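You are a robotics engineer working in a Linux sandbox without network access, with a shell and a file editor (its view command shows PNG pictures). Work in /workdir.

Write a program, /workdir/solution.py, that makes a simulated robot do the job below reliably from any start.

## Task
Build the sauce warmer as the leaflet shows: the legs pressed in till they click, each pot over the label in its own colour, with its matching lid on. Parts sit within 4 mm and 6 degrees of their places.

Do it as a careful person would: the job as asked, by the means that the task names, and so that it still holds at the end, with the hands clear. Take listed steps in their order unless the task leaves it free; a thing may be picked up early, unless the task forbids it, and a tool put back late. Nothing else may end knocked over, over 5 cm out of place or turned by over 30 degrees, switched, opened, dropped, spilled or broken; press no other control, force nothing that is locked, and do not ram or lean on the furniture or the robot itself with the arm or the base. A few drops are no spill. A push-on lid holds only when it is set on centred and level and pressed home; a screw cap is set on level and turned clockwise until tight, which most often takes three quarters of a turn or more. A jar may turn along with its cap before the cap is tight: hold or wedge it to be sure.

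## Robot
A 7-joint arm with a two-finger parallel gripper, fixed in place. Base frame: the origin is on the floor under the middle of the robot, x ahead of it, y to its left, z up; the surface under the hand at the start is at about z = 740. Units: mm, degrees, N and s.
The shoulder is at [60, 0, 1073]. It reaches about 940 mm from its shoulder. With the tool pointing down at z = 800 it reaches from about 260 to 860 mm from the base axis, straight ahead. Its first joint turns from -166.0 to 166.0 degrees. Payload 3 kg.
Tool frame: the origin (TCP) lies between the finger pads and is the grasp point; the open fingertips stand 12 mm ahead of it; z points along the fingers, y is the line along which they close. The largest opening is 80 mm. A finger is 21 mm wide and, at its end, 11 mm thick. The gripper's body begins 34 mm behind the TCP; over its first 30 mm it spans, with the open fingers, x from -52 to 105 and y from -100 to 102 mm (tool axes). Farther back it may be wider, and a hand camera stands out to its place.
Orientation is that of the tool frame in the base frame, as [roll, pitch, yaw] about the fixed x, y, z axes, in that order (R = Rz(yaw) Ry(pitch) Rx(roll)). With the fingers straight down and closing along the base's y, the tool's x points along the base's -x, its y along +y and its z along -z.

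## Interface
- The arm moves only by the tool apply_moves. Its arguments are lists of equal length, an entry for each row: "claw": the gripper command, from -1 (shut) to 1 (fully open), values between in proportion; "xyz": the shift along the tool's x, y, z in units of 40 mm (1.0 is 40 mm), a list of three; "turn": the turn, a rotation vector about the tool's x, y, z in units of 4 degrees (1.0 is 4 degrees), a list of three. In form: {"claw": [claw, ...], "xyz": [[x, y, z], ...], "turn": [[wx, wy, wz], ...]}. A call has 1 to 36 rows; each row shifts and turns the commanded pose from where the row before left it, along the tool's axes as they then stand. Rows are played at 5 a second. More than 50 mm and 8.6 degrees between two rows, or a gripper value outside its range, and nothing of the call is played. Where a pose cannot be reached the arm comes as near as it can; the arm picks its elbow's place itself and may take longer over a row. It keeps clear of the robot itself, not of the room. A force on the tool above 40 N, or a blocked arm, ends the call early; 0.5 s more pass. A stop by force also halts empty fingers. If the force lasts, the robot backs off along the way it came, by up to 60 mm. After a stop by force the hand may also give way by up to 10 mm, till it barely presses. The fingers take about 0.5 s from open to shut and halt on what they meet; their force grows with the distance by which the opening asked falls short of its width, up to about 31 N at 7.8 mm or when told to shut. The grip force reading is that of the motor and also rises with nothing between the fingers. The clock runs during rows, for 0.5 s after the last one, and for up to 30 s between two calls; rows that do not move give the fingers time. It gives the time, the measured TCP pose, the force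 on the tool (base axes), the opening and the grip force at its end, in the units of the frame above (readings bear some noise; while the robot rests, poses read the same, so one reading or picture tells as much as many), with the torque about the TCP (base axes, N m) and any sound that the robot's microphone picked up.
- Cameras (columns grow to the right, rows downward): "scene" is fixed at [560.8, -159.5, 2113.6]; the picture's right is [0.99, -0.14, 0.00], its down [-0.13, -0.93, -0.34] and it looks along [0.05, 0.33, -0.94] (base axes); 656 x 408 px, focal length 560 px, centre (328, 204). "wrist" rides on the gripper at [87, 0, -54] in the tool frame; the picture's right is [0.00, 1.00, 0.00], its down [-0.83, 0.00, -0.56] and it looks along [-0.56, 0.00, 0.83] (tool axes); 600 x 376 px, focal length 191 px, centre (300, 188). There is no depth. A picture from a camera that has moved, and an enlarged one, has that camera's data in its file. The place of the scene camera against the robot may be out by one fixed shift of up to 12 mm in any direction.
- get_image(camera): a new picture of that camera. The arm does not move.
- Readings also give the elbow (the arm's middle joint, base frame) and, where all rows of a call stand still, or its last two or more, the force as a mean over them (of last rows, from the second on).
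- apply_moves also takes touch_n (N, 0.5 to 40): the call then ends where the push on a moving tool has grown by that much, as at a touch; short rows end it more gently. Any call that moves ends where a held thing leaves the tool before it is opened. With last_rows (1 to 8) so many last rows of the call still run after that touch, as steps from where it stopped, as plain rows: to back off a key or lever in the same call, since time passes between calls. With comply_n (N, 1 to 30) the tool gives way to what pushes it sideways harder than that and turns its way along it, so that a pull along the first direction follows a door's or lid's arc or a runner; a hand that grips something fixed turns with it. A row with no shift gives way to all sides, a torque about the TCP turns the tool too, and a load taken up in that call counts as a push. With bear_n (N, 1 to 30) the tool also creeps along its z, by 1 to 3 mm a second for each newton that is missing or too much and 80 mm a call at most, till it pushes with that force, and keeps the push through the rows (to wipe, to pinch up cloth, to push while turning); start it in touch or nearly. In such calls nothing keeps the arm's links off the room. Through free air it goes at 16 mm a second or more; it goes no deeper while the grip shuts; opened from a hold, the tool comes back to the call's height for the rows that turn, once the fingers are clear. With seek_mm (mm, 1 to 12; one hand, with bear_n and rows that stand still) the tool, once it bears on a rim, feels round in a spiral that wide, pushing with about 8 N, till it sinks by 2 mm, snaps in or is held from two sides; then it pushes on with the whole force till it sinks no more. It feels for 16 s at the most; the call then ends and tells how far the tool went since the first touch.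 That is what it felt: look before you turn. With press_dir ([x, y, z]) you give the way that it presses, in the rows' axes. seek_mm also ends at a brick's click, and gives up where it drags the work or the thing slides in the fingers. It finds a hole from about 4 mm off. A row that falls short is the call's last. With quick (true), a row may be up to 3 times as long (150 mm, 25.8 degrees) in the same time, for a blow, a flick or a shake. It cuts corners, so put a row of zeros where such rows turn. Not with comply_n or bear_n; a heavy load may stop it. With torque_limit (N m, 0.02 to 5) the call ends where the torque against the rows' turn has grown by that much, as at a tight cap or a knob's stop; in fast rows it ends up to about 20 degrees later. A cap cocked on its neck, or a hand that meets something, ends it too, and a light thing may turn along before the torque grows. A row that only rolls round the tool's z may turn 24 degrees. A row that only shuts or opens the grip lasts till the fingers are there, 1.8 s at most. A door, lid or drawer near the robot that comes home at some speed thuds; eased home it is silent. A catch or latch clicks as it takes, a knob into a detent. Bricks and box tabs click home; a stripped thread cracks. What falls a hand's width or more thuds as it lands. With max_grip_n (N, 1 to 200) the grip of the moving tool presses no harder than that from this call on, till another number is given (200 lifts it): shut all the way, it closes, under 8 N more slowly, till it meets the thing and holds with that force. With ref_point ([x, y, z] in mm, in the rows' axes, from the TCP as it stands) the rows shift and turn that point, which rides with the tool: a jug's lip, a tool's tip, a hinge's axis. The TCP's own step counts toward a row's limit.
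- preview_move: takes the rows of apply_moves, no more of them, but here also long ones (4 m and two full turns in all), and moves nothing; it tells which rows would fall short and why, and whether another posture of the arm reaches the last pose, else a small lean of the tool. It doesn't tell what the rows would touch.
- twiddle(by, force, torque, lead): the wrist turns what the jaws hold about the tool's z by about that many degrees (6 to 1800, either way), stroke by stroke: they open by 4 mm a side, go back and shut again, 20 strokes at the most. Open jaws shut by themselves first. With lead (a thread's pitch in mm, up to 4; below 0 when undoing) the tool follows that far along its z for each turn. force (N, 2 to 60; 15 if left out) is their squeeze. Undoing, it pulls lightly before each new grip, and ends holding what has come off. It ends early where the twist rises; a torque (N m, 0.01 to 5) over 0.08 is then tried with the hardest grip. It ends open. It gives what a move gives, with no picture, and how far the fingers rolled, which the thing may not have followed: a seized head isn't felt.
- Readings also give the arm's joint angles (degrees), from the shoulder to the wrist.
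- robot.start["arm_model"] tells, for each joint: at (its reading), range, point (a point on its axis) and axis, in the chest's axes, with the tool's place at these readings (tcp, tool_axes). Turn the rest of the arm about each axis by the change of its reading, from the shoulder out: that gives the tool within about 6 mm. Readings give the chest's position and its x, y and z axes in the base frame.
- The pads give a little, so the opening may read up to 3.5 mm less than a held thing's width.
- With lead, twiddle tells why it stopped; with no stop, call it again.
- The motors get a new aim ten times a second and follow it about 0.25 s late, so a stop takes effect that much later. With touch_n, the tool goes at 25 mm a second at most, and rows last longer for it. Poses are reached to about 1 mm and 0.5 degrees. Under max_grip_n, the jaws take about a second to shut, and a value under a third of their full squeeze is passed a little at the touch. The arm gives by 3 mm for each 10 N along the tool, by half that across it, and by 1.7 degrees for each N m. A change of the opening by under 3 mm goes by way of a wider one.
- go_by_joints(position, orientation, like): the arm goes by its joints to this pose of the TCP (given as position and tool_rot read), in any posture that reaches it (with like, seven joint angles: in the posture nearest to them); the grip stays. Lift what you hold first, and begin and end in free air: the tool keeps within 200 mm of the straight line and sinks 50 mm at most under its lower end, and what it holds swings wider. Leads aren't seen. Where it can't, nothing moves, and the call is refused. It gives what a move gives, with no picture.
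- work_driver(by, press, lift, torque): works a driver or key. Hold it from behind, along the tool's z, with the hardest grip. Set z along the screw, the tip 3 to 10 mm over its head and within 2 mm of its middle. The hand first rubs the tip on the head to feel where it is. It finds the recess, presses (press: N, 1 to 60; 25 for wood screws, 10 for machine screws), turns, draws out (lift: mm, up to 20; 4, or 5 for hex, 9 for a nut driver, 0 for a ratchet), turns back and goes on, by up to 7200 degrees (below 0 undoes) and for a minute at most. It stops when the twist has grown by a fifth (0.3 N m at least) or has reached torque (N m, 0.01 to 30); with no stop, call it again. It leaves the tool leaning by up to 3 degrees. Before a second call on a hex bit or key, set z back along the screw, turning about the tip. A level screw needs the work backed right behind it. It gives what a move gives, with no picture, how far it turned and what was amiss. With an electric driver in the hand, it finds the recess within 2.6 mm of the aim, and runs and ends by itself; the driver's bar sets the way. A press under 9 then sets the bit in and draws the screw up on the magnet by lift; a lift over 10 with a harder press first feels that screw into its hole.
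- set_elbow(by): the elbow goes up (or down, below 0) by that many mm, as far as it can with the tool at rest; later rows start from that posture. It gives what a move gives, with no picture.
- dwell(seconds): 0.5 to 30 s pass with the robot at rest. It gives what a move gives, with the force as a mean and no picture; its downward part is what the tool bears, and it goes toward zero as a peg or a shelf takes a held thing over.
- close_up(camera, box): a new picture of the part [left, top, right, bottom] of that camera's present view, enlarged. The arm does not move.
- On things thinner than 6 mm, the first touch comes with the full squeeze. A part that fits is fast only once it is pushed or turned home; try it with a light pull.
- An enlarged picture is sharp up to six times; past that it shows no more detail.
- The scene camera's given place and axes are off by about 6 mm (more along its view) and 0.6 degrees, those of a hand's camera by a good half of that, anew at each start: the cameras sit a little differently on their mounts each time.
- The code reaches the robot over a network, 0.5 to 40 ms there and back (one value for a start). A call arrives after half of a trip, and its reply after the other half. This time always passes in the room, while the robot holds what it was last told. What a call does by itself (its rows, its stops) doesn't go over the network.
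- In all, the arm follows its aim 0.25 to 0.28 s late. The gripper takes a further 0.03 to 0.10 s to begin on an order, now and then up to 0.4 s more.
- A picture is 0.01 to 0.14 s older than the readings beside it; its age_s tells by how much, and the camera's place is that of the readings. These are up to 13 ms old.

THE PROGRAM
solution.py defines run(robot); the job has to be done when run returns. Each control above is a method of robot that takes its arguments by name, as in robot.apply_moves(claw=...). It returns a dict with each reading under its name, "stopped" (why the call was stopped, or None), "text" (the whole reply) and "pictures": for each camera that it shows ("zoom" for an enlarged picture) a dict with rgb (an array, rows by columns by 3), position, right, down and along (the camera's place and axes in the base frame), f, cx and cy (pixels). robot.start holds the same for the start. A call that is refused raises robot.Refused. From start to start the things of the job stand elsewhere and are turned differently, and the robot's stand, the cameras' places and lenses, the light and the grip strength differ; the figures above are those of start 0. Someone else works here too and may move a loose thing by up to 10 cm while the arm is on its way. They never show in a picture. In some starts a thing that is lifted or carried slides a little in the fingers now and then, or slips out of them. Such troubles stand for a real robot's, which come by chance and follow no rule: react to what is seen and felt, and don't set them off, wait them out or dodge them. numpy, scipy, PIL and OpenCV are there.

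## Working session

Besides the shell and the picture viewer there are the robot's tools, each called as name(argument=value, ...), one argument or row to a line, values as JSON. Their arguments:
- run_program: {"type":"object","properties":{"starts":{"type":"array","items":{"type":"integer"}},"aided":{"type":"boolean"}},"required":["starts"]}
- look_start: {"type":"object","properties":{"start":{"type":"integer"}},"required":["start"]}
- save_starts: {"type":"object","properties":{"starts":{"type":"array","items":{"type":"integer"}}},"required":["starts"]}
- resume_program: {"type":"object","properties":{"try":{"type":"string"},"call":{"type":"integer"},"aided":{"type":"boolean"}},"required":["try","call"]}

Start 0 reads:
t: 0.0
position: [445.4, 281.1, 992.0]
tool_rot: [-180.0, 0.0, -180.0]
ft_force: [-0.2, 0.6, 0.5]
wrist_torque: [0.01, 0.0, -0.05]
finger_gap: 79.9
grip_force: 0.2
joint angles: [36.1, -5.9, 0.0, 138.2, 0.0, 47.8, 36.1]
elbow: [97.9, 26.4, 1394.4]
chest position: [-0.1, 0.1, 1073.1]
chest axes: [[1.0, 0.0, 0.0], [0.0, 1.0, 0.0], [0.0, 0.0, 1.0]]
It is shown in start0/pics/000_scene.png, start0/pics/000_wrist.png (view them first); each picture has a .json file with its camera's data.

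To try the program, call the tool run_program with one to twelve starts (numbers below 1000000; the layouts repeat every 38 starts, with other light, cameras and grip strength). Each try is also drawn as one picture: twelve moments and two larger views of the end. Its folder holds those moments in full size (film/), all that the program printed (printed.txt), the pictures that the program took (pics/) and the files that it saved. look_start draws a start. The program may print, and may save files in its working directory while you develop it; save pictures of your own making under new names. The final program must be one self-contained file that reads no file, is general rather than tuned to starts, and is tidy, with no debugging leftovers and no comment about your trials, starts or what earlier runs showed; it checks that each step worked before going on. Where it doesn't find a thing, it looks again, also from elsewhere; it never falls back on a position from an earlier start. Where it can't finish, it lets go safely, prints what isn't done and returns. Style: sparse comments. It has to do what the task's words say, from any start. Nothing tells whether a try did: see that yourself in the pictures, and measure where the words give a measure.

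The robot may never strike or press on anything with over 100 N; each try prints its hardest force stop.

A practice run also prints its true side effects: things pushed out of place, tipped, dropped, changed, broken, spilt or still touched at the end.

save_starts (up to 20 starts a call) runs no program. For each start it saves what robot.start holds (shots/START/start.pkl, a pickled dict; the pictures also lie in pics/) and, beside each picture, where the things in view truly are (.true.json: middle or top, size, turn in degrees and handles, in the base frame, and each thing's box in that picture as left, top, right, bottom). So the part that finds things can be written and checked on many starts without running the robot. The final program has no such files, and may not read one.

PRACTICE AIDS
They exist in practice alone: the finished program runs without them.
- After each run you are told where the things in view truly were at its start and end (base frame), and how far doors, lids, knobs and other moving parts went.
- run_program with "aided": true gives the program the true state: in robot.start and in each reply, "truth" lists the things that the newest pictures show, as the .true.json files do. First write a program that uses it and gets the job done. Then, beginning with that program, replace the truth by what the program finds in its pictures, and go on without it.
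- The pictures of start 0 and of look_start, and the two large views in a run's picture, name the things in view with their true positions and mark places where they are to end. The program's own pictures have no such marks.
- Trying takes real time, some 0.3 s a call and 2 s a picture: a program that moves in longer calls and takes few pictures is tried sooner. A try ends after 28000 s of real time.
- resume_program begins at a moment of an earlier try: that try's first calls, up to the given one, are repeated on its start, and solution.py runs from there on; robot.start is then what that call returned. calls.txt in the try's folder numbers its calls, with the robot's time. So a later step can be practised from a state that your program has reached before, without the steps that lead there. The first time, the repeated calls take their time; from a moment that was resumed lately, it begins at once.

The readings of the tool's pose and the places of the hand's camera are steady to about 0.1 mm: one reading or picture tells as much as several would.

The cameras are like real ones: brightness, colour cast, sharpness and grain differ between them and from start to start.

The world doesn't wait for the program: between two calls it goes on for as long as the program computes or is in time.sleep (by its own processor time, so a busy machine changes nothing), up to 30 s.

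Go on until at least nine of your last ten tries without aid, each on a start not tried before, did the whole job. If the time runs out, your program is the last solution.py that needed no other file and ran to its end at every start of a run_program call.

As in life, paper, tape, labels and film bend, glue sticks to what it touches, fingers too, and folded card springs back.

```bash
cd /workdir; ls -laR . | head -50; cat start0/pics/*.json; nproc; free -g; python3 --version
```

```text
.:
total 16
drwxr-xr-x  4 agent agent 4096 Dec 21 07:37 .
drwxr-xr-x 22 root  root  4096 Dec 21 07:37 ..
drwxr-xr-x  2 agent agent 4096 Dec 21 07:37 pics
drwxr-xr-x  3 agent agent 4096 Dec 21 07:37 start0

./pics:
total 8
drwxr-xr-x 2 agent agent 4096 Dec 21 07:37 .
drwxr-xr-x 4 agent agent 4096 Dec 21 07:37 ..

./start0:
total 12
drwxr-xr-x 3 agent agent 4096 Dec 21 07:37 .
drwxr-xr-x 4 agent agent 4096 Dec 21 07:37 ..
drwxr-xr-x 2 agent agent 4096 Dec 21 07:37 pics

./start0/pics:
total 672
drwxr-xr-x 2 agent agent   4096 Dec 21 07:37 .
drwxr-xr-x 3 agent agent   4096 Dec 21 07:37 ..
-rw-r--r-- 1 agent agent    195 Jan  1  1970 000_scene.json
-rw-r--r-- 1 agent agent 371424 Jan  1  1970 000_scene.png
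-rw-r--r-- 1 agent agent    194 Jan  1  1970 000_wrist.json
-rw-r--r-- 1 agent agent 298712 Jan  1  1970 000_wrist.png
{"position": [560.8, -159.5, 2113.6], "right": [0.9907, -0.136, 0.0], "down": [-0.128, -0.9327, -0.3371], "along": [0.0458, 0.3339, -0.9415], "f": 560.5, "cx": 328.0, "cy": 204.0, "age_s": 0.031}{"position": [358.3, 281.2, 1045.3], "right": [-0.0001, 1.0, 0.0004], "down": [0.8271, -0.0001, 0.5621], "along": [0.5621, 0.0003, -0.8271], "f": 191.3, "cx": 300.0, "cy": 188.0, "age_s": 0.039}2
               total        used        free      shared  buff/cache   available
Mem:               3           0           3           0           0           3
Swap:              0           0           0
Python 3.13.15
```

View /workdir/start0/pics/000_scene.png

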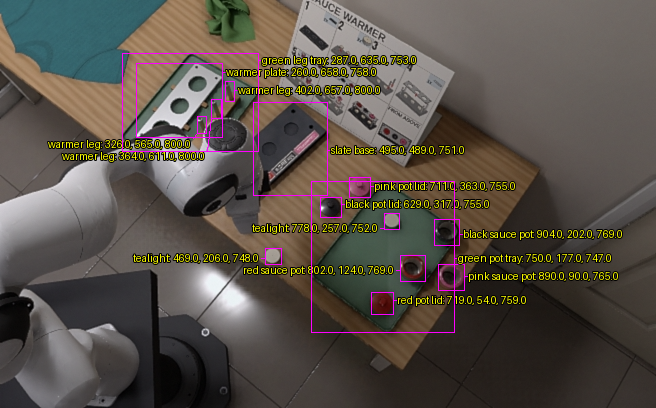

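View /workdir/start0/pics/000_wrist.png

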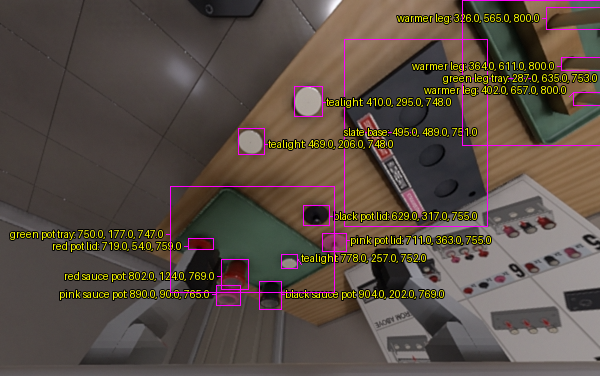

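save_starts(
  starts=[0,1,2,3,4,5,6,7,8,9,10,11,12,13,14,15,16,17,18,19],
)

```text
shots/0: start.pkl, pics/000_scene.true.json, pics/000_wrist.true.json
shots/1: start.pkl, pics/000_scene.true.json, pics/000_wrist.true.json
shots/2: start.pkl, pics/000_scene.true.json, pics/000_wrist.true.json
shots/3: start.pkl, pics/000_scene.true.json, pics/000_wrist.true.json
shots/4: start.pkl, pics/000_scene.true.json, pics/000_wrist.true.json
shots/5: start.pkl, pics/000_scene.true.json, pics/000_wrist.true.json
shots/6: start.pkl, pics/000_scene.true.json, pics/000_wrist.true.json
shots/7: start.pkl, pics/000_scene.true.json, pics/000_wrist.true.json
shots/8: start.pkl, pics/000_scene.true.json, pics/000_wrist.true.json
shots/9: start.pkl, pics/000_scene.true.json, pics/000_wrist.true.json
shots/10: start.pkl, pics/000_scene.true.json, pics/000_wrist.true.json
shots/11: start.pkl, pics/000_scene.true.json, pics/000_wrist.true.json
shots/12: start.pkl, pics/000_scene.true.json, pics/000_wrist.true.json
shots/13: start.pkl, pics/000_scene.true.json, pics/000_wrist.true.json
shots/14: start.pkl, pics/000_scene.true.json, pics/000_wrist.true.json
shots/15: start.pkl, pics/000_scene.true.json, pics/000_wrist.true.json
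shots/16: start.pkl, pics/000_scene.true.json, pics/000_wrist.true.json
shots/17: start.pkl, pics/000_scene.true.json, pics/000_wrist.true.json
shots/18: start.pkl, pics/000_scene.true.json, pics/000_wrist.true.json
shots/19: start.pkl, pics/000_scene.true.json, pics/000_wrist.true.json
```

look_start(
  start=1,
)

```text
t: 0.0
position: [172.2, 371.8, 1061.4]
tool_rot: [-180.0, 0.0, 180.0]
ft_force: [1.0, 0.1, -0.5]
wrist_torque: [0.02, -0.01, 0.01]
finger_gap: 79.7
grip_force: 0.1
joint angles: [71.7, -27.5, 1.4, 147.8, 0.8, 59.6, 72.6]
elbow: [35.3, -66.5, 1391.0]
chest position: [0.0, -0.0, 1073.1]
chest axes: [[1.0, 0.0, 0.0], [0.0, 1.0, 0.0], [0.0, 0.0, 1.0]]
pictures: runs/002_start1/pics/000_scene.png, runs/002_start1/pics/000_wrist.png
```

save_starts(
  starts=[20,21,22,23,24,25,26,27,28,29,30,31,32,33,34,35,36,37],
)

```text
shots/20: start.pkl, pics/000_scene.true.json, pics/000_wrist.true.json
shots/21: start.pkl, pics/000_scene.true.json, pics/000_wrist.true.json
shots/22: start.pkl, pics/000_scene.true.json, pics/000_wrist.true.json
shots/23: start.pkl, pics/000_scene.true.json, pics/000_wrist.true.json
shots/24: start.pkl, pics/000_scene.true.json, pics/000_wrist.true.json
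shots/25: start.pkl, pics/000_scene.true.json, pics/000_wrist.true.json
shots/26: start.pkl, pics/000_scene.true.json, pics/000_wrist.true.json
shots/27: start.pkl, pics/000_scene.true.json, pics/000_wrist.true.json
shots/28: start.pkl, pics/000_scene.true.json, pics/000_wrist.true.json
shots/29: start.pkl, pics/000_scene.true.json, pics/000_wrist.true.json
shots/30: start.pkl, pics/000_scene.true.json, pics/000_wrist.true.json
shots/31: start.pkl, pics/000_scene.true.json, pics/000_wrist.true.json
shots/32: start.pkl, pics/000_scene.true.json, pics/000_wrist.true.json
shots/33: start.pkl, pics/000_scene.true.json, pics/000_wrist.true.json
shots/34: start.pkl, pics/000_scene.true.json, pics/000_wrist.true.json
shots/35: start.pkl, pics/000_scene.true.json, pics/000_wrist.true.json
shots/36: start.pkl, pics/000_scene.true.json, pics/000_wrist.true.json
shots/37: start.pkl, pics/000_scene.true.json, pics/000_wrist.true.json
```

```bash
cd /workdir; ls -R shots/0 runs; cat shots/0/pics/000_scene.true.json; echo; cat shots/0/pics/000_wrist.true.json; python3 -c "
import pickle
d=pickle.load(open('shots/0/start.pkl','rb'))
for k,v in d.items():
    if k!='pictures': print(k, v)
for k,v in d['pictures'].items(): print(k, {a:(b if a!='rgb' else b.shape) for a,b in v.items()})
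"; pip list 2>/dev/null
```

```text
runs:
002_start1

runs/002_start1:
pics

runs/002_start1/pics:
000_scene.json
000_scene.png
000_wrist.json
000_wrist.png

shots/0:
pics
start.pkl

shots/0/pics:
000_scene.json
000_scene.png
000_scene.true.json
000_wrist.json
000_wrist.png
000_wrist.true.json
{"time_s": 0.0, "things": [{"name": "slate base", "centre": [495.0, 489.0, 751.0], "size": [290.0, 127.0, 22.0], "yaw": 38.0, "tilt": 0, "foot_top_z": [740.0, 762.0], "box": [253, 102, 327, 195]}, {"name": "warmer plate", "centre": [260.0, 658.0, 758.0], "size": [270.0, 90.0, 5.0], "yaw": 51.0, "tilt": 0, "foot_top_z": [756.0, 761.0], "box": [136, 63, 222, 137]}, {"name": "tealight", "centre": [410.0, 295.0, 748.0], "size": [37.0, 37.0, 16.0], "yaw": -176.0, "tilt": 0, "foot_top_z": [740.0, 756.0]}, {"name": "red sauce pot", "centre": [802.0, 124.0, 769.0], "size": [58.0, 58.0, 50.0], "yaw": 135.0, "tilt": 0, "foot_top_z": [744.0, 794.0], "box": [400, 255, 425, 281]}, {"name": "red pot lid", "centre": [719.0, 54.0, 759.0], "size": [53.0, 53.0, 30.0], "yaw": 116.0, "tilt": 0, "foot_top_z": [744.0, 774.0], "box": [371, 292, 393, 314]}, {"name": "tealight", "centre": [469.0, 206.0, 748.0], "size": [37.0, 37.0, 16.0], "yaw": -68.0, "tilt": 0, "foot_top_z": [740.0, 756.0], "box": [265, 248, 281, 264]}, {"name": "black sauce pot", "centre": [904.0, 202.0, 769.0], "size": [58.0, 58.0, 50.0], "yaw": 155.0, "tilt": 0, "foot_top_z": [744.0, 794.0], "box": [434, 219, 459, 245]}, {"name": "black pot lid", "centre": [629.0, 317.0, 755.0], "size": [53.0, 53.0, 30.0], "yaw": 173.0, "tilt": 0, "foot_top_z": [740.0, 770.0], "box": [320, 197, 341, 217]}, {"name": "tealight", "centre": [778.0, 257.0, 752.0], "size": [37.0, 37.0, 16.0], "yaw": -116.0, "tilt": 0, "foot_top_z": [744.0, 760.0], "box": [384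, 213, 399, 229]}, {"name": "pink sauce pot", "centre": [890.0, 90.0, 765.0], "size": [58.0, 58.0, 50.0], "yaw": -122.0, "tilt": 0, "foot_top_z": [740.0, 790.0], "box": [438, 264, 464, 290]}, {"name": "pink pot lid", "centre": [711.0, 363.0, 755.0], "size": [53.0, 53.0, 30.0], "yaw": 164.0, "tilt": 0, "foot_top_z": [740.0, 770.0], "box": [349, 177, 370, 197]}, {"name": "warmer leg", "centre": [326.0, 565.0, 800.0], "size": [12.0, 12.0, 104.0], "yaw": 141.0, "tilt": 0, "foot_top_z": [748.0, 852.0], "box": [197, 116, 206, 133]}, {"name": "warmer leg", "centre": [364.0, 611.0, 800.0], "size": [12.0, 12.0, 104.0], "yaw": 141.0, "tilt": 0, "foot_top_z": [748.0, 852.0], "box": [211, 99, 221, 118]}, {"name": "warmer leg", "centre": [402.0, 657.0, 800.0], "size": [12.0, 12.0, 104.0], "yaw": 141.0, "tilt": 0, "foot_top_z": [748.0, 852.0], "box": [225, 81, 234, 101]}, {"name": "green pot tray", "centre": [750.0, 177.0, 747.0], "size": [240.0, 320.0, 14.0], "yaw": -45.0, "tilt": 0, "foot_top_z": [740.0, 754.0], "box": [311, 181, 454, 332]}, {"name": "green leg tray", "centre": [287.0, 635.0, 753.0], "size": [240.0, 320.0, 26.0], "yaw": -39.0, "tilt": 0, "foot_top_z": [740.0, 766.0], "box": [122, 53, 258, 151]}]}
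{"time_s": 0.0, "things": [{"name": "slate base", "centre": [495.0, 489.0, 751.0], "size": [290.0, 127.0, 22.0], "yaw": 38.0, "tilt": 0, "foot_top_z": [740.0, 762.0], "box": [344, 39, 487, 226]}, {"name": "warmer plate", "centre": [260.0, 658.0, 758.0], "size": [270.0, 90.0, 5.0], "yaw": 51.0, "tilt": 0, "foot_top_z": [756.0, 761.0]}, {"name": "tealight", "centre": [410.0, 295.0, 748.0], "size": [37.0, 37.0, 16.0], "yaw": -176.0, "tilt": 0, "foot_top_z": [740.0, 756.0], "box": [294, 86, 322, 116]}, {"name": "red sauce pot", "centre": [802.0, 124.0, 769.0], "size": [58.0, 58.0, 50.0], "yaw": 135.0, "tilt": 0, "foot_top_z": [744.0, 794.0], "box": [221, 259, 248, 289]}, {"name": "red pot lid", "centre": [719.0, 54.0, 759.0], "size": [53.0, 53.0, 30.0], "yaw": 116.0, "tilt": 0, "foot_top_z": [744.0, 774.0], "box": [188, 238, 213, 249]}, {"name": "tealight", "centre": [469.0, 206.0, 748.0], "size": [37.0, 37.0, 16.0], "yaw": -68.0, "tilt": 0, "foot_top_z": [740.0, 756.0], "box": [238, 128, 264, 154]}, {"name": "black sauce pot", "centre": [904.0, 202.0, 769.0], "size": [58.0, 58.0, 50.0], "yaw": 155.0, "tilt": 0, "foot_top_z": [744.0, 794.0], "box": [259, 281, 281, 309]}, {"name": "black pot lid", "centre": [629.0, 317.0, 755.0], "size": [53.0, 53.0, 30.0], "yaw": 173.0, "tilt": 0, "foot_top_z": [740.0, 770.0], "box": [303, 205, 329, 225]}, {"name": "tealight", "centre": [778.0, 257.0, 752.0], "size": [37.0, 37.0, 16.0], "yaw": -116.0, "tilt": 0, "foot_top_z": [744.0, 760.0], "box": [281, 254, 297, 268]}, {"name": "pink sauce pot", "centre": [890.0, 90.0, 765.0], "size": [58.0, 58.0, 50.0], "yaw": -122.0, "tilt": 0, "foot_top_z": [740.0, 790.0], "box": [216, 285, 240, 305]}, {"name": "pink pot lid", "centre": [711.0, 363.0, 755.0], "size": [53.0, 53.0, 30.0], "yaw": 164.0, "tilt":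 0, "foot_top_z": [740.0, 770.0], "box": [322, 233, 346, 251]}, {"name": "warmer leg", "centre": [326.0, 565.0, 800.0], "size": [12.0, 12.0, 104.0], "yaw": 141.0, "tilt": 0, "foot_top_z": [748.0, 852.0], "box": [546, 7, 600, 29]}, {"name": "warmer leg", "centre": [364.0, 611.0, 800.0], "size": [12.0, 12.0, 104.0], "yaw": 141.0, "tilt": 0, "foot_top_z": [748.0, 852.0], "box": [561, 57, 600, 70]}, {"name": "warmer leg", "centre": [402.0, 657.0, 800.0], "size": [12.0, 12.0, 104.0], "yaw": 141.0, "tilt": 0, "foot_top_z": [748.0, 852.0], "box": [573, 92, 600, 105]}, {"name": "green pot tray", "centre": [750.0, 177.0, 747.0], "size": [240.0, 320.0, 14.0], "yaw": -45.0, "tilt": 0, "foot_top_z": [740.0, 754.0], "box": [170, 186, 334, 292]}, {"name": "green leg tray", "centre": [287.0, 635.0, 753.0], "size": [240.0, 320.0, 26.0], "yaw": -39.0, "tilt": 0, "foot_top_z": [740.0, 766.0], "box": [462, 0, 600, 145]}]}stopped None
text t: 0.0
position: [445.4, 281.1, 992.0]
tool_rot: [-180.0, 0.0, -180.0]
ft_force: [-0.2, 0.6, 0.5]
wrist_torque: [0.01, 0.0, -0.05]
finger_gap: 79.9
grip_force: 0.2
joint angles: [36.1, -5.9, 0.0, 138.2, 0.0, 47.8, 36.1]
elbow: [97.9, 26.4, 1394.4]
chest position: [-0.1, 0.1, 1073.1]
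chest axes: [[1.0, 0.0, 0.0], [0.0, 1.0, 0.0], [0.0, 0.0, 1.0]]
t 0.0
position [445.4, 281.1, 992.0]
tool_rot [-180.0, 0.0, -180.0]
ft_force [-0.2, 0.6, 0.5]
wrist_torque [0.01, 0.0, -0.05]
finger_gap 79.9
grip_force 0.2
joint angles [36.1, -5.9, 0.0, 138.2, 0.0, 47.8, 36.1]
elbow [97.9, 26.4, 1394.4]
chest position [-0.1, 0.1, 1073.1]
chest axes [[1.0, 0.0, 0.0], [0.0, 1.0, 0.0], [0.0, 0.0, 1.0]]
arm_model {'at': [36.08, -5.95, 0.02, 138.17, 0.0, 47.78, 36.1], 'range': [[-164.0, 164.0], [-99.0, 99.0], [-164.0, 164.0], [6.0, 174.0], [-164.0, 164.0], [-33.0, 179.0], [-209.0, 119.0]], 'point': [[60.0, 0.0, 0.0], [60.0, 0.0, 0.0], [33.5, -19.3, 314.3], [99.8, 29.1, 322.8], [374.4, 229.3, 125.9], [374.4, 229.3, 125.9], [445.5, 281.1, 18.9]], 'axis': [[0.0, 0.0, 1.0], [-0.5889, 0.8082, 0.0], [-0.0837, -0.061, 0.9946], [-0.5892, 0.808, 0.0], [0.5983, 0.4363, -0.6721], [-0.5892, 0.808, -0.0001], [0.0, -0.0001, -1.0]], 'slides': [False, False, False, False, False, False, False], 'tcp': [445.5, 281.1, -81.1], 'tool_axes': [[-1.0, 0.0, 0.0], [0.0, 1.0, -0.0001], [0.0, -0.0001, -1.0]]}
scene {'position': array([ 560.8, -159.5, 2113.6]), 'right': array([ 0.9907, -0.136 ,  0.    ]), 'down': array([-0.128 , -0.9327, -0.3371]), 'along': array([ 0.0458,  0.3339, -0.9415]), 'f': 560.5, 'cx': 328.0, 'cy': 204.0, 'age_s': 0.031, 'rgb': (408, 656, 3)}
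wrist {'position': array([ 358.3,  281.2, 1045.3]), 'right': array([-1.e-04,  1.e+00,  4.e-04]), 'down': array([ 8.271e-01, -1.000e-04,  5.621e-01]), 'along': array([ 5.621e-01,  3.000e-04, -8.271e-01]), 'f': 191.3, 'cx': 300.0, 'cy': 188.0, 'age_s': 0.039, 'rgb': (376, 600, 3)}
```

View /workdir/runs/002_start1/pics/000_scene.png

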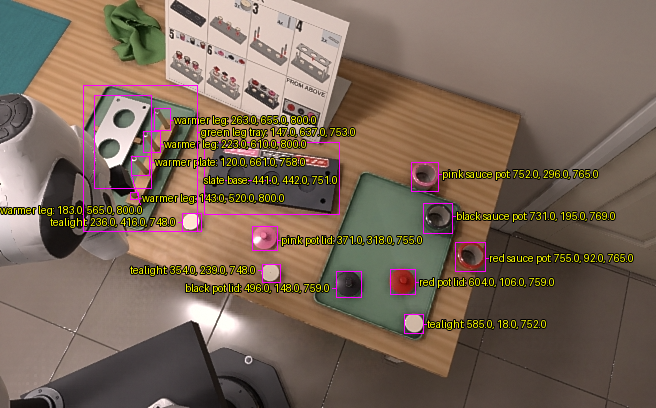

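```bash
cd /workdir; cat > solution.py <<'E'
import numpy as np, json
def run(robot):
    print(robot.start.get('truth'))
    for b in ([160,0,360,125],[165,0,265,62],[255,0,355,62],[160,45,260,107],[240,55,350,125],[200,130,350,222],[70,80,220,230],[80,90,180,152],[100,140,200,202],[400,155,500,280],[320,255,430,340]):
        r=robot.close_up(camera='scene',box=b)
        print(b, {k:(v if k!='rgb' else v.shape) for k,v in r['pictures']['zoom'].items()}, r['text'])
E
python3 - <<'E'
import json,glob
for s in range(38):
    d=json.load(open(f'/workdir/shots/{s}/pics/000_scene.true.json'))
    from collections import Counter
    b=[t for t in d['things'] if t['name']=='slate base']
    print(s, b[0]['centre'] if b else None,b[0]['size'] if b else None, b[0]['yaw'] if b else None, [ (t['name'],t['centre'][:2],t['yaw']) for t in d['things'] if 'tray' in t['name'] or 'plate' in t['name']], [t['name'].split()[0] for t in d['things'] if 'sauce' in t['name']])
E
```

```text
0 [495.0, 489.0, 751.0] [290.0, 127.0, 22.0] 38.0 [('warmer plate', [260.0, 658.0], 51.0), ('green pot tray', [750.0, 177.0], -45.0), ('green leg tray', [287.0, 635.0], -39.0)] ['red', 'black', 'pink']
1 [441.0, 442.0, 751.0] [290.0, 127.0, 22.0] 147.0 [('warmer plate', [120.0, 661.0], 49.0), ('green leg tray', [147.0, 637.0], -41.0)] ['red', 'black', 'pink']
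2 [522.0, 351.0, 751.0] [290.0, 127.0, 22.0] -52.0 [('warmer plate', [258.0, 586.0], 39.0), ('green pot tray', [750.0, 106.0], -45.0)] ['red', 'black', 'pink']
3 [551.0, 390.0, 751.0] [290.0, 127.0, 22.0] -46.0 [('warmer plate', [273.0, 643.0], 50.0), ('green leg tray', [300.0, 620.0], -40.0)] ['red', 'black', 'pink']
4 [311.0, 396.0, 751.0] [290.0, 127.0, 22.0] -45.0 [('warmer plate', [53.0, 630.0], 48.0), ('green pot tray', [537.0, 177.0], -45.0)] ['red', 'black', 'pink']
5 [244.0, 540.0, 751.0] [290.0, 127.0, 22.0] -45.0 [('warmer plate', [-7.0, 794.0], 43.0), ('green pot tray', [467.0, 318.0], -45.0)] ['red', 'black', 'pink']
6 [213.0, 548.0, 751.0] [290.0, 127.0, 22.0] 32.0 [('warmer plate', [-27.0, 816.0], 37.0), ('green leg tray', [-6.0, 788.0], -53.0)] ['red', 'black', 'pink']
7 [449.0, 393.0, 751.0] [290.0, 127.0, 22.0] -48.0 [('warmer plate', [182.0, 659.0], 41.0), ('green pot tray', [679.0, 177.0], -45.0)] ['red', 'black', 'pink']
8 [681.0, 14.0, 751.0] [290.0, 127.0, 22.0] 72.0 [('warmer plate', [590.0, 403.0], 10.0), ('green leg tray', [596.0, 368.0], -80.0)] ['red', 'black', 'pink']
9 [453.0, 396.0, 751.0] [290.0, 127.0, 22.0] -45.0 [('warmer plate', [208.0, 655.0], 41.0), ('green leg tray', [231.0, 628.0], -49.0)] ['red', 'black', 'pink']
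10 [517.0, 49.0, 751.0] [290.0, 127.0, 22.0] -94.0 [('warmer plate', [507.0, 440.0], -7.0), ('green leg tray', [503.0, 405.0], -97.0)] ['red', 'black', 'pink']
11 [375.0, 446.0, 751.0] [290.0, 127.0, 22.0] -142.0 [('warmer plate', [196.0, 664.0], 41.0), ('green leg tray', [219.0, 637.0], -49.0)] ['red', 'black', 'pink']
12 [453.0, 255.0, 751.0] [290.0, 127.0, 22.0] -45.0 [('warmer plate', [188.0, 524.0], 47.0), ('green leg tray', [214.0, 500.0], -43.0)] ['red', 'black', 'pink']
13 [452.0, 417.0, 751.0] [290.0, 127.0, 22.0] -22.0 [('warmer plate', [164.0, 623.0], 46.0), ('green pot tray', [643.0, 141.0], -45.0)] ['red', 'black', 'pink']
14 [382.0, 326.0, 751.0] [290.0, 127.0, 22.0] -45.0 [('warmer plate', [128.0, 555.0], 49.0), ('green pot tray', [608.0, 106.0], -45.0)] ['red', 'black', 'pink']
15 [420.0, 480.0, 751.0] [290.0, 127.0, 22.0] -166.0 [('warmer plate', [167.0, 672.0], 47.0), ('green pot tray', [643.0, 212.0], -45.0)] ['red', 'black', 'pink']
16 [453.0, 255.0, 751.0] [290.0, 127.0, 22.0] -45.0 [('warmer plate', [210.0, 514.0], 43.0), ('green pot tray', [679.0, 35.0], -45.0)] ['red', 'black', 'pink']
17 [267.0, 496.0, 751.0] [290.0, 127.0, 22.0] 54.0 [('warmer plate', [-29.0, 726.0], 54.0), ('green pot tray', [448.0, 257.0], -40.0)] ['red', 'black', 'pink']
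18 [476.0, 465.0, 751.0] [290.0, 127.0, 22.0] -40.0 [('warmer plate', [162.0, 734.0], 47.0), ('green leg tray', [188.0, 710.0], -43.0)] ['red', 'black', 'pink']
19 [373.0, 498.0, 751.0] [290.0, 127.0, 22.0] -47.0 [('warmer plate', [128.0, 717.0], 45.0), ('green leg tray', [153.0, 692.0], -45.0)] ['red', 'black', 'pink']
20 [421.0, 515.0, 751.0] [290.0, 127.0, 22.0] -21.0 [('warmer plate', [123.0, 719.0], 44.0), ('green pot tray', [608.0, 247.0], -45.0)] ['red', 'black', 'pink']
21 [453.0, 467.0, 751.0] [290.0, 127.0, 22.0] -45.0 [('warmer plate', [189.0, 734.0], 52.0)] ['red', 'black', 'pink']
22 [474.0, 501.0, 751.0] [290.0, 127.0, 22.0] -63.0 [('warmer plate', [161.0, 679.0], 47.0), ('green pot tray', [643.0, 212.0], -45.0)] ['red', 'black', 'pink']
23 [446.0, 474.0, 751.0] [290.0, 127.0, 22.0] -41.0 [('warmer plate', [209.0, 718.0], 45.0), ('green leg tray', [233.0, 693.0], -45.0)] ['red', 'black', 'pink']
24 [528.0, 409.0, 751.0] [290.0, 127.0, 22.0] -46.0 [('warmer plate', [260.0, 648.0], 49.0)] ['red', 'black', 'pink']
25 [402.0, 362.0, 751.0] [290.0, 127.0, 22.0] 53.0 [('warmer plate', [103.0, 673.0], 55.0), ('green leg tray', [132.0, 653.0], -35.0)] ['red', 'black', 'pink']
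26 [610.0, -15.0, 751.0] [290.0, 127.0, 22.0] 170.0 [('warmer plate', [609.0, 306.0], 3.0), ('green leg tray', [611.0, 271.0], -87.0)] ['red', 'black', 'pink']
27 [477.0, 327.0, 751.0] [290.0, 127.0, 22.0] -47.0 [('warmer plate', [196.0, 584.0], 49.0), ('green pot tray', [679.0, 106.0], -45.0)] ['red', 'black', 'pink']
28 [369.0, 381.0, 751.0] [290.0, 127.0, 22.0] -42.0 [('warmer plate', [137.0, 633.0], 53.0), ('green leg tray', [165.0, 612.0], -37.0)] ['red', 'black', 'pink']
29 [359.0, 536.0, 751.0] [290.0, 127.0, 22.0] 45.0 [('warmer plate', [127.0, 728.0], 48.0), ('green pot tray', [608.0, 247.0], -45.0)] ['red', 'black', 'pink']
30 [404.0, 444.0, 751.0] [290.0, 127.0, 22.0] 145.0 [('warmer plate', [155.0, 707.0], 33.0), ('green leg tray', [174.0, 678.0], -57.0)] ['red', 'black', 'pink']
31 [452.0, 488.0, 751.0] [290.0, 127.0, 22.0] 123.0 [('warmer plate', [197.0, 738.0], 40.0), ('green pot tray', [679.0, 247.0], -45.0)] ['red', 'black', 'pink']
32 [391.0, 434.0, 751.0] [290.0, 127.0, 22.0] -137.0 [('warmer plate', [213.0, 650.0], 46.0), ('green pot tray', [679.0, 177.0], -45.0)] ['red', 'black', 'pink']
33 [502.0, 391.0, 751.0] [290.0, 127.0, 22.0] 142.0 [('warmer plate', [206.0, 584.0], 44.0), ('green pot tray', [679.0, 106.0], -45.0)] ['red', 'black', 'pink']
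34 [531.0, 208.0, 751.0] [290.0, 127.0, 22.0] 54.0 [('warmer plate', [214.0, 575.0], 35.0), ('green leg tray', [234.0, 546.0], -55.0)] ['red', 'black', 'pink']
35 [652.0, 73.0, 751.0] [290.0, 127.0, 22.0] -114.0 [('warmer plate', [606.0, 436.0], -7.0), ('green leg tray', [601.0, 401.0], -97.0)] ['red', 'black', 'pink']
36 [410.0, 391.0, 751.0] [290.0, 127.0, 22.0] 140.0 [('warmer plate', [121.0, 598.0], 37.0), ('green leg tray', [142.0, 570.0], -53.0)] ['red', 'black', 'pink']
37 [404.0, 410.0, 751.0] [290.0, 127.0, 22.0] -46.0 [('warmer plate', [155.0, 677.0], 46.0), ('green leg tray', [180.0, 653.0], -44.0)] ['red', 'black', 'pink']
```

run_program(
  starts=[1],
  aided=true,
)

```text
start 1: the program ran to its end; ended at 0 s after 11 calls; force stops 0; side effects: none; picture: runs/004_start1/film.png
truly, at the start (base frame, mm): slate base middle [441.0, 442.0, 751.0], turned 147.0 degrees; warmer plate middle [120.0, 661.0, 758.0], turned 49.0 degrees; tealight middle [585.0, 18.0, 752.0], turned 128.0 degrees; red sauce pot middle [755.0, 92.0, 765.0], turned 129.0 degrees; red pot lid middle [604.0, 106.0, 759.0], turned -47.0 degrees; tealight middle [236.0, 416.0, 748.0], turned 75.0 degrees; black sauce pot middle [731.0, 195.0, 769.0], turned 135.0 degrees; black pot lid middle [496.0, 148.0, 759.0], turned -22.0 degrees; tealight middle [354.0, 239.0, 748.0], turned 37.0 degrees; pink sauce pot middle [752.0, 296.0, 765.0], turned -158.0 degrees; pink pot lid middle [371.0, 318.0, 755.0], turned -140.0 degrees; warmer leg middle [143.0, 520.0, 800.0], turned 139.0 degrees; warmer leg middle [183.0, 565.0, 800.0], turned 139.0 degrees; warmer leg middle [223.0, 610.0, 800.0], turned 139.0 degrees; warmer leg middle [263.0, 655.0, 800.0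], turned 139.0 degrees; green leg tray middle [147.0, 637.0, 753.0], turned -41.0 degrees
truly, at the end (base frame, mm): slate base middle [441.0, 442.0, 751.0], turned 147.0 degrees; warmer plate middle [120.0, 661.0, 758.0], turned 49.0 degrees; tealight middle [585.0, 18.0, 752.0], turned 128.0 degrees; red sauce pot middle [755.0, 92.0, 765.0], turned 129.0 degrees; red pot lid middle [604.0, 106.0, 759.0], turned -47.0 degrees; tealight middle [236.0, 416.0, 748.0], turned 75.0 degrees; black sauce pot middle [731.0, 195.0, 769.0], turned 135.0 degrees; black pot lid middle [496.0, 148.0, 759.0], turned -22.0 degrees; tealight middle [354.0, 239.0, 748.0], turned 37.0 degrees; pink sauce pot middle [752.0, 296.0, 765.0], turned -158.0 degrees; pink pot lid middle [371.0, 318.0, 755.0], turned -140.0 degrees; warmer leg middle [143.0, 520.0, 800.0], turned 139.0 degrees; warmer leg middle [183.0, 565.0, 800.0], turned 139.0 degrees; warmer leg middle [223.0, 610.0, 800.0], turned 139.0 degrees; warmer leg middle [263.0, 655.0, 800.0], turned 139.0 degrees; green leg tray middle [147.0, 637.0, 753.0], turned -41.0 degrees
-0.4112,  0.    ]), 'down': array([-0.3882, -0.8605, -0.3298]), 'along': array([ 0.1356,  0.3006, -0.9441]), 'f': 3192.3, 'cx': 1102.1, 'cy': 1043.7, 'age_s': 0.037, 'rgb': (408, 656, 3)} 6.56 times; it has an f, cx and cy of its own
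[240, 55, 350, 125] {'position': array([ 376. ,    9.4, 1801.4]), 'right': array([ 0.9115, -0.4112,  0.    ]), 'down': array([-0.3882, -0.8605, -0.3298]), 'along': array([ 0.1356,  0.3006, -0.9441]), 'f': 2836.3, 'cx': 520.3, 'cy': 868.5, 'age_s': 0.024, 'rgb': (408, 656, 3)} 5.83 times; it has an f, cx and cy of its own
[200, 130, 350, 222] {'position': array([ 376. ,    9.4, 1801.4]), 'right': array([ 0.9115, -0.4112,  0.    ]), 'down': array([-0.3882, -0.8605, -0.3298]), 'along': array([ 0.1356,  0.3006, -0.9441]), 'f': 2128.2, 'cx': 559.8, 'cy': 326.5, 'age_s': 0.044, 'rgb': (408, 656, 3)} 4.37 times; it has an f, cx and cy of its own
[70, 80, 220, 230] {'position': array([ 376. ,    9.4, 1801.4]), 'right': array([ 0.9115, -0.4112,  0.    ]), 'down': array([-0.3882, -0.8605, -0.3298]), 'along': array([ 0.1356,  0.3006, -0.9441]), 'f': 1323.6, 'cx': 825.8, 'cy': 337.3, 'age_s': 0.041, 'rgb': (408, 656, 3)} 2.72 times; it has an f, cx and cy of its own
[80, 90, 180, 152] {'position': array([ 376. ,    9.4, 1801.4]), 'right': array([ 0.9115, -0.4112,  0.    ]), 'down': array([-0.3882, -0.8605, -0.3298]), 'along': array([ 0.1356,  0.3006, -0.9441]), 'f': 3192.3, 'cx': 1626.9, 'cy': 748.5, 'age_s': 0.028, 'rgb': (408, 656, 3)} 6.56 times; it has an f, cx and cy of its own
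[100, 140, 200, 202] {'position': array([ 376. ,    9.4, 1801.4]), 'right': array([ 0.9115, -0.4112,  0.    ]), 'down': array([-0.3882, -0.8605, -0.3298]), 'along': array([ 0.1356,  0.3006, -0.9441]), 'f': 3192.3, 'cx': 1495.7, 'cy': 420.5, 'age_s': 0.035, 'rgb': (408, 656, 3)} 6.56 times; it has an f, cx and cy of its own
[400, 155, 500, 280] {'position': array([ 376. ,    9.4, 1801.4]), 'right': array([ 0.9115, -0.4112,  0.    ]), 'down': array([-0.3882, -0.8605, -0.3298]), 'along': array([ 0.1356,  0.3006, -0.9441]), 'f': 1588.4, 'cx': -70.2, 'cy': 159.9, 'age_s': 0.055, 'rgb': (408, 656, 3)} 3.26 times; it has an f, cx and cy of its own
[320, 255, 430, 340] {'position': array([ 376. ,    9.4, 1801.4]), 'right': array([ 0.9115, -0.4112,  0.    ]), 'down': array([-0.3882, -0.8605, -0.3298]), 'along': array([ 0.1356,  0.3006, -0.9441]), 'f': 2335.8, 'cx': 102.4, 'cy': -244.8, 'age_s': 0.052, 'rgb': (408, 656, 3)} 4.80 times; it has an f, cx and cy of its own
```

```bash
cd /workdir; ls -R runs/004_start1; head -c 5000 runs/004_start1/printed.txt; cat runs/004_start1/calls.txt
```

```text
runs/004_start1:
calls.txt
film
film.png
pics
printed.txt
solution.py

runs/004_start1/film:
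00_0s.png
01_0s.png
02_0s.png
03_0s.png
04_0s.png
05_0s.png
06_0s.png
07_0s.png
08_0s.png
09_0s.png
10_0s.png
11_0s.png

runs/004_start1/pics:
000_scene.json
000_scene.png
000_wrist.json
000_wrist.png
001_zoom.json
001_zoom.png
002_zoom.json
002_zoom.png
003_zoom.json
003_zoom.png
004_zoom.json
004_zoom.png
005_zoom.json
005_zoom.png
006_zoom.json
006_zoom.png
007_zoom.json
007_zoom.png
008_zoom.json
008_zoom.png
009_zoom.json
009_zoom.png
010_zoom.json
010_zoom.png
011_zoom.json
011_zoom.png
[{'name': 'slate base', 'centre': [441.0, 442.0, 751.0], 'size': [290.0, 127.0, 22.0], 'yaw': 147.0, 'tilt': 0, 'foot_top_z': [740.0, 762.0]}, {'name': 'warmer plate', 'centre': [120.0, 661.0, 758.0], 'size': [270.0, 90.0, 5.0], 'yaw': 49.0, 'tilt': 0, 'foot_top_z': [756.0, 761.0]}, {'name': 'tealight', 'centre': [585.0, 18.0, 752.0], 'size': [37.0, 37.0, 16.0], 'yaw': 128.0, 'tilt': 0, 'foot_top_z': [744.0, 760.0]}, {'name': 'red sauce pot', 'centre': [755.0, 92.0, 765.0], 'size': [58.0, 58.0, 50.0], 'yaw': 129.0, 'tilt': 0, 'foot_top_z': [740.0, 790.0]}, {'name': 'red pot lid', 'centre': [604.0, 106.0, 759.0], 'size': [53.0, 53.0, 30.0], 'yaw': -47.0, 'tilt': 0, 'foot_top_z': [744.0, 774.0]}, {'name': 'tealight', 'centre': [236.0, 416.0, 748.0], 'size': [37.0, 37.0, 16.0], 'yaw': 75.0, 'tilt': 0, 'foot_top_z': [740.0, 756.0]}, {'name': 'black sauce pot', 'centre': [731.0, 195.0, 769.0], 'size': [58.0, 58.0, 50.0], 'yaw': 135.0, 'tilt': 0, 'foot_top_z': [744.0, 794.0]}, {'name': 'black pot lid', 'centre': [496.0, 148.0, 759.0], 'size': [53.0, 53.0, 30.0], 'yaw': -22.0, 'tilt': 0, 'foot_top_z': [744.0, 774.0]}, {'name': 'tealight', 'centre': [354.0, 239.0, 748.0], 'size': [37.0, 37.0, 16.0], 'yaw': 37.0, 'tilt': 0, 'foot_top_z': [740.0, 756.0]}, {'name': 'pink sauce pot', 'centre':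 [752.0, 296.0, 765.0], 'size': [58.0, 58.0, 50.0], 'yaw': -158.0, 'tilt': 0, 'foot_top_z': [740.0, 790.0]}, {'name': 'pink pot lid', 'centre': [371.0, 318.0, 755.0], 'size': [53.0, 53.0, 30.0], 'yaw': -140.0, 'tilt': 0, 'foot_top_z': [740.0, 770.0]}, {'name': 'warmer leg', 'centre': [143.0, 520.0, 800.0], 'size': [12.0, 12.0, 104.0], 'yaw': 139.0, 'tilt': 0, 'foot_top_z': [748.0, 852.0]}, {'name': 'warmer leg', 'centre': [183.0, 565.0, 800.0], 'size': [12.0, 12.0, 104.0], 'yaw': 139.0, 'tilt': 0, 'foot_top_z': [748.0, 852.0]}, {'name': 'warmer leg', 'centre': [223.0, 610.0, 800.0], 'size': [12.0, 12.0, 104.0], 'yaw': 139.0, 'tilt': 0, 'foot_top_z': [748.0, 852.0]}, {'name': 'warmer leg', 'centre': [263.0, 655.0, 800.0], 'size': [12.0, 12.0, 104.0], 'yaw': 139.0, 'tilt': 0, 'foot_top_z': [748.0, 852.0]}, {'name': 'green leg tray', 'centre': [147.0, 637.0, 753.0], 'size': [240.0, 320.0, 26.0], 'yaw': -41.0, 'tilt': 0, 'foot_top_z': [740.0, 766.0]}]
[160, 0, 360, 125] {'position': array([ 376. ,    9.4, 1801.4]), 'right': array([ 0.9115, -0.4112,  0.    ]), 'down': array([-0.3882, -0.8605, -0.3298]), 'along': array([ 0.1356,  0.3006, -0.9441]), 'f': 1588.4, 'cx': 550.0, 'cy': 665.9, 'age_s': 0.034, 'rgb': (408, 656, 3)} 3.26 times; it has an f, cx and cy of its own
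[165, 0, 265, 62] {'position': array([ 376. ,    9.4, 1801.4]), 'right': array([ 0.9115, -0.4112,  0.    ]), 'down': array([-0.3882, -0.8605, -0.3298]), 'along': array([ 0.1356,  0.3006, -0.9441]), 'f': 3192.3, 'cx': 1069.3, 'cy': 1338.2, 'age_s': 0.054, 'rgb': (408, 656, 3)} 6.56 times; it has an f, cx and cy of its own
[255, 0, 355, 62] {'position': array([ 376. ,    9.4, 1801.4]), 'right': array([ 0.9115, -0.4112,  0.    ]), 'down': array([-0.3882, -0.8605, -0.3298]), 'along': array([ 0.1356,  0.3006, -0.9441]), 'f': 3192.3, 'cx': 478.9, 'cy': 1338.2, 'age_s': 0.041, 'rgb': (408, 656, 3)} 6.56 times; it has an f, cx and cy of its own
[160, 45, 260, 107] {'position': array([ 376. ,    9.4, 1801.4]), 'right': array([ 0.9115, -0.4112,  0.    ]), 'down': array([-0.3882, -0.8605, -0.3298]), 'along': array([ 0.1356,  0.3006, -0.9441]), 'f': 3192.3, 'cx': 1102.1, 'cy': 1043.7, 'age_s': 0.037, 'rgb': (408, 656, 3)} 6.56 times; it has an f, cx and cy of its own
[240, 55, 350, 125] {'position': array([ 376. ,    9.4, 1801.4]), 'right': array([ 0.9115, -0.4112,  0.    ]), 'down': array([-0.3882, -0.8605, -0.3298]), 'along': array([ 0.1356,  0.3006, -0.9441]), 'f': 2836.3, 'cx': 520.3, 'cy': 868.5, 'age_s': 0.024, 'rgb': (408, 656, 3)} 5.83 times; it has an f, cx and cy of its own
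[200, 130, 350, 222] {'position': array([ 376. ,    9.4, 1801.4]), 'right': array([ 0.9115, -0.4112,  0.    ]), 'down': array([-0.3882, -0.8605, -0.3298]), 'along': array([ 0.1356,  0.3006, -0.9441]), 'f': 2128.2, 'cx': 559.8, 'cy': 326.5, 'age_s': 0.044, 'rgb': (408, 656, 3)} 4.37 times; it has an f, cx and cy of its own
[70, 80, 220, 230] {'position': array([ 376. ,    9.4, 1801.4]), 'right': array([ 0.9115, -0.4112,  0.    ]), 'down': array([-0.3882, -0.8605, -0.3298]), 'along': array([ 0.1356,  0.3006, -0.9441]), 'f': 1323.6, 'cx': 825.8, 'cy': 337.3, 'age_s': 0.041, 'rgb': (408, 656, 3)} 2.72 times; it has an f, cx and cy of its own
[80, 90, 180, 152] {'position': array([ 376. ,    9.4, 1801.4]), 'right': array([ 0.9115, -0.4112,  0.    ]), 'down': array([-0.3882, -0.8605, -0.3298]), 'along': array([ 0.1356,  0.3006, -0.9441]), 'f': 3192.3, 'cx': 1626.9, 'cy': 748.5, 'age_s': 0.028, 'rgb': (408, 656, 3)} 6.56 times; it has an f, cx and cy of its own
[100, 140, 200, 202] {'position': array([ 376. ,    9.4, 1801.4]), 'right': array([ 0.9115, -0.4112,  0.    ]), 'down': array([-0.3882, -0.8605, -0.32981 0.1 s close_up
2 0.1 s close_up
3 0.1 s close_up
4 0.1 s close_up
5 0.2 s close_up
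6 0.2 s close_up
7 0.2 s close_up
8 0.2 s close_up
9 0.3 s close_up
10 0.3 s close_up
11 0.3 s close_up
```

View /workdir/runs/004_start1/pics/001_zoom.png

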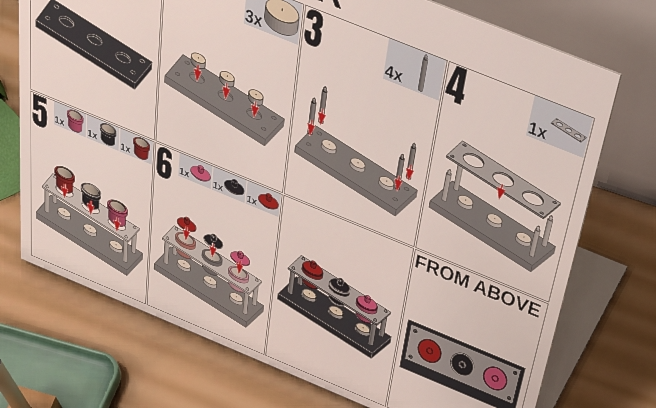

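```bash
cd /workdir; mkdir -p tmp; cat > mont.py <<'E'
import sys
from PIL import Image, ImageDraw
def mont(files,out,cols=2,scale=1.0,label=True):
    ims=[Image.open(f).convert('RGB') for f in files]
    ims=[i.resize((int(i.width*scale),int(i.height*scale)),Image.LANCZOS) for i in ims]
    w=max(i.width for i in ims);h=max(i.height for i in ims)
    rows=(len(ims)+cols-1)//cols
    M=Image.new('RGB',(w*cols,h*rows))
    for k,i in enumerate(ims):
        if label: ImageDraw.Draw(i).text((3,3),'/'.join(files[k].split('/')[-3:]),fill=(255,255,0))
        M.paste(i,((k%cols)*w,(k//cols)*h))
    M.save(out)
if __name__=='__main__':
    mont(sys.argv[4:],sys.argv[1],int(sys.argv[2]),float(sys.argv[3]))
E
P=runs/004_start1/pics; python3 mont.py tmp/a.png 2 1 $P/00[2-5]_zoom.png;  python3 mont.py tmp/b.png 2 1 $P/00[6-9]_zoom.png $P/01?_zoom.png
```

```text
(no output)
```

View /workdir/tmp/a.png

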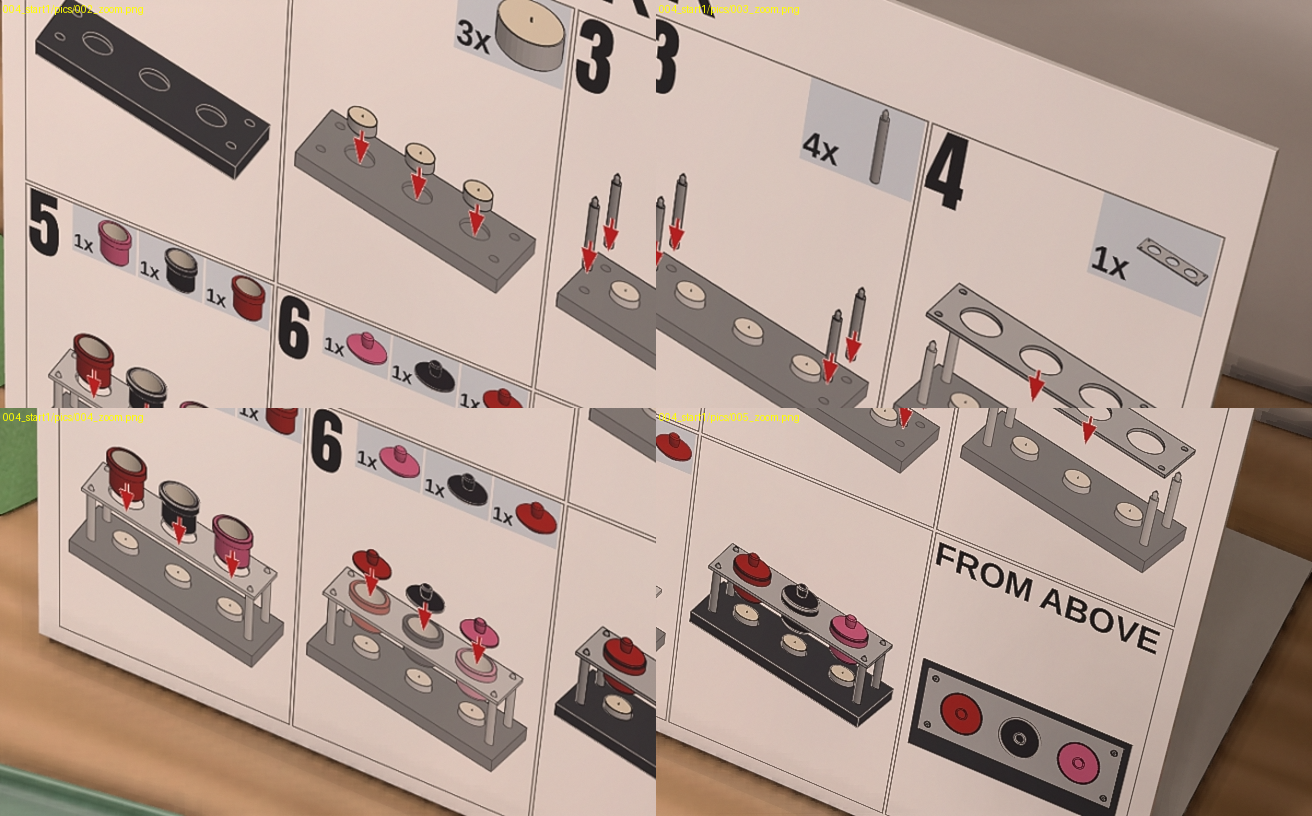

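View /workdir/tmp/b.png

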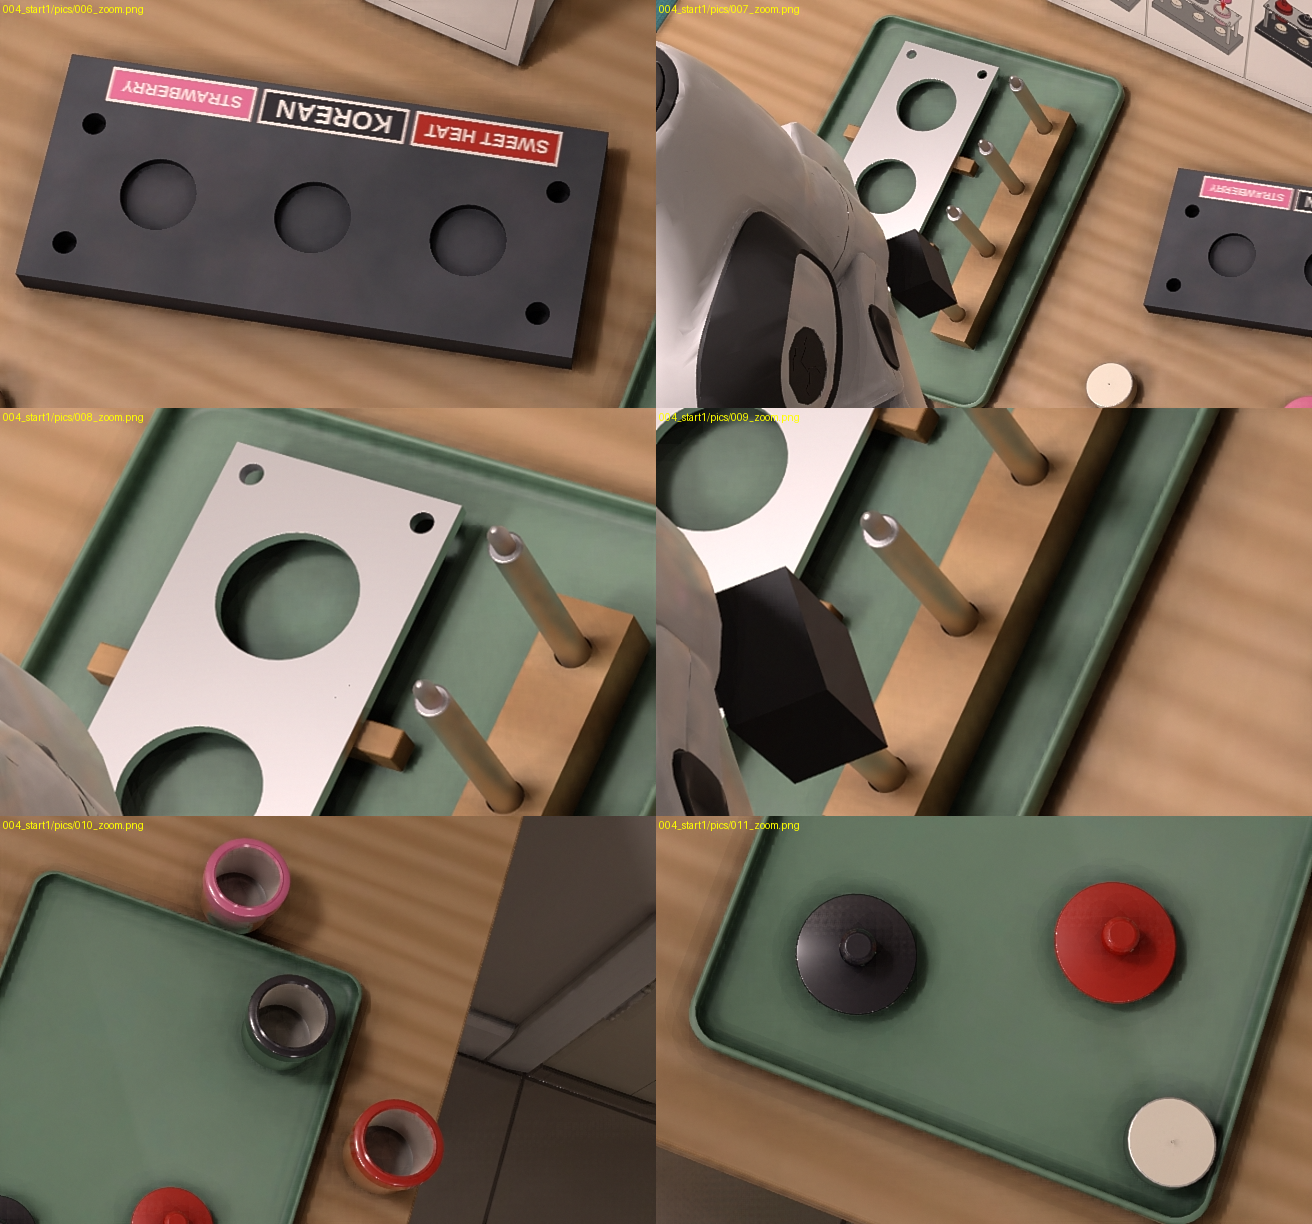

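```bash
cd /workdir; python3 mont.py tmp/a.png 3 1 $(for i in 2 3 4 5 6 7 8 9 10 11 12 13; do echo shots/$i/pics/000_scene.png; done); python3 mont.py tmp/b.png 3 1 $(for i in 14 15 16 17 18 19 20 21 22 23 24 25; do echo shots/$i/pics/000_scene.png; done);python3 mont.py tmp/c.png 3 1 $(for i in 26 27 28 29 30 31 32 33 34 35 36 37; do echo shots/$i/pics/000_scene.png; done)
```

```text
(no output)
```

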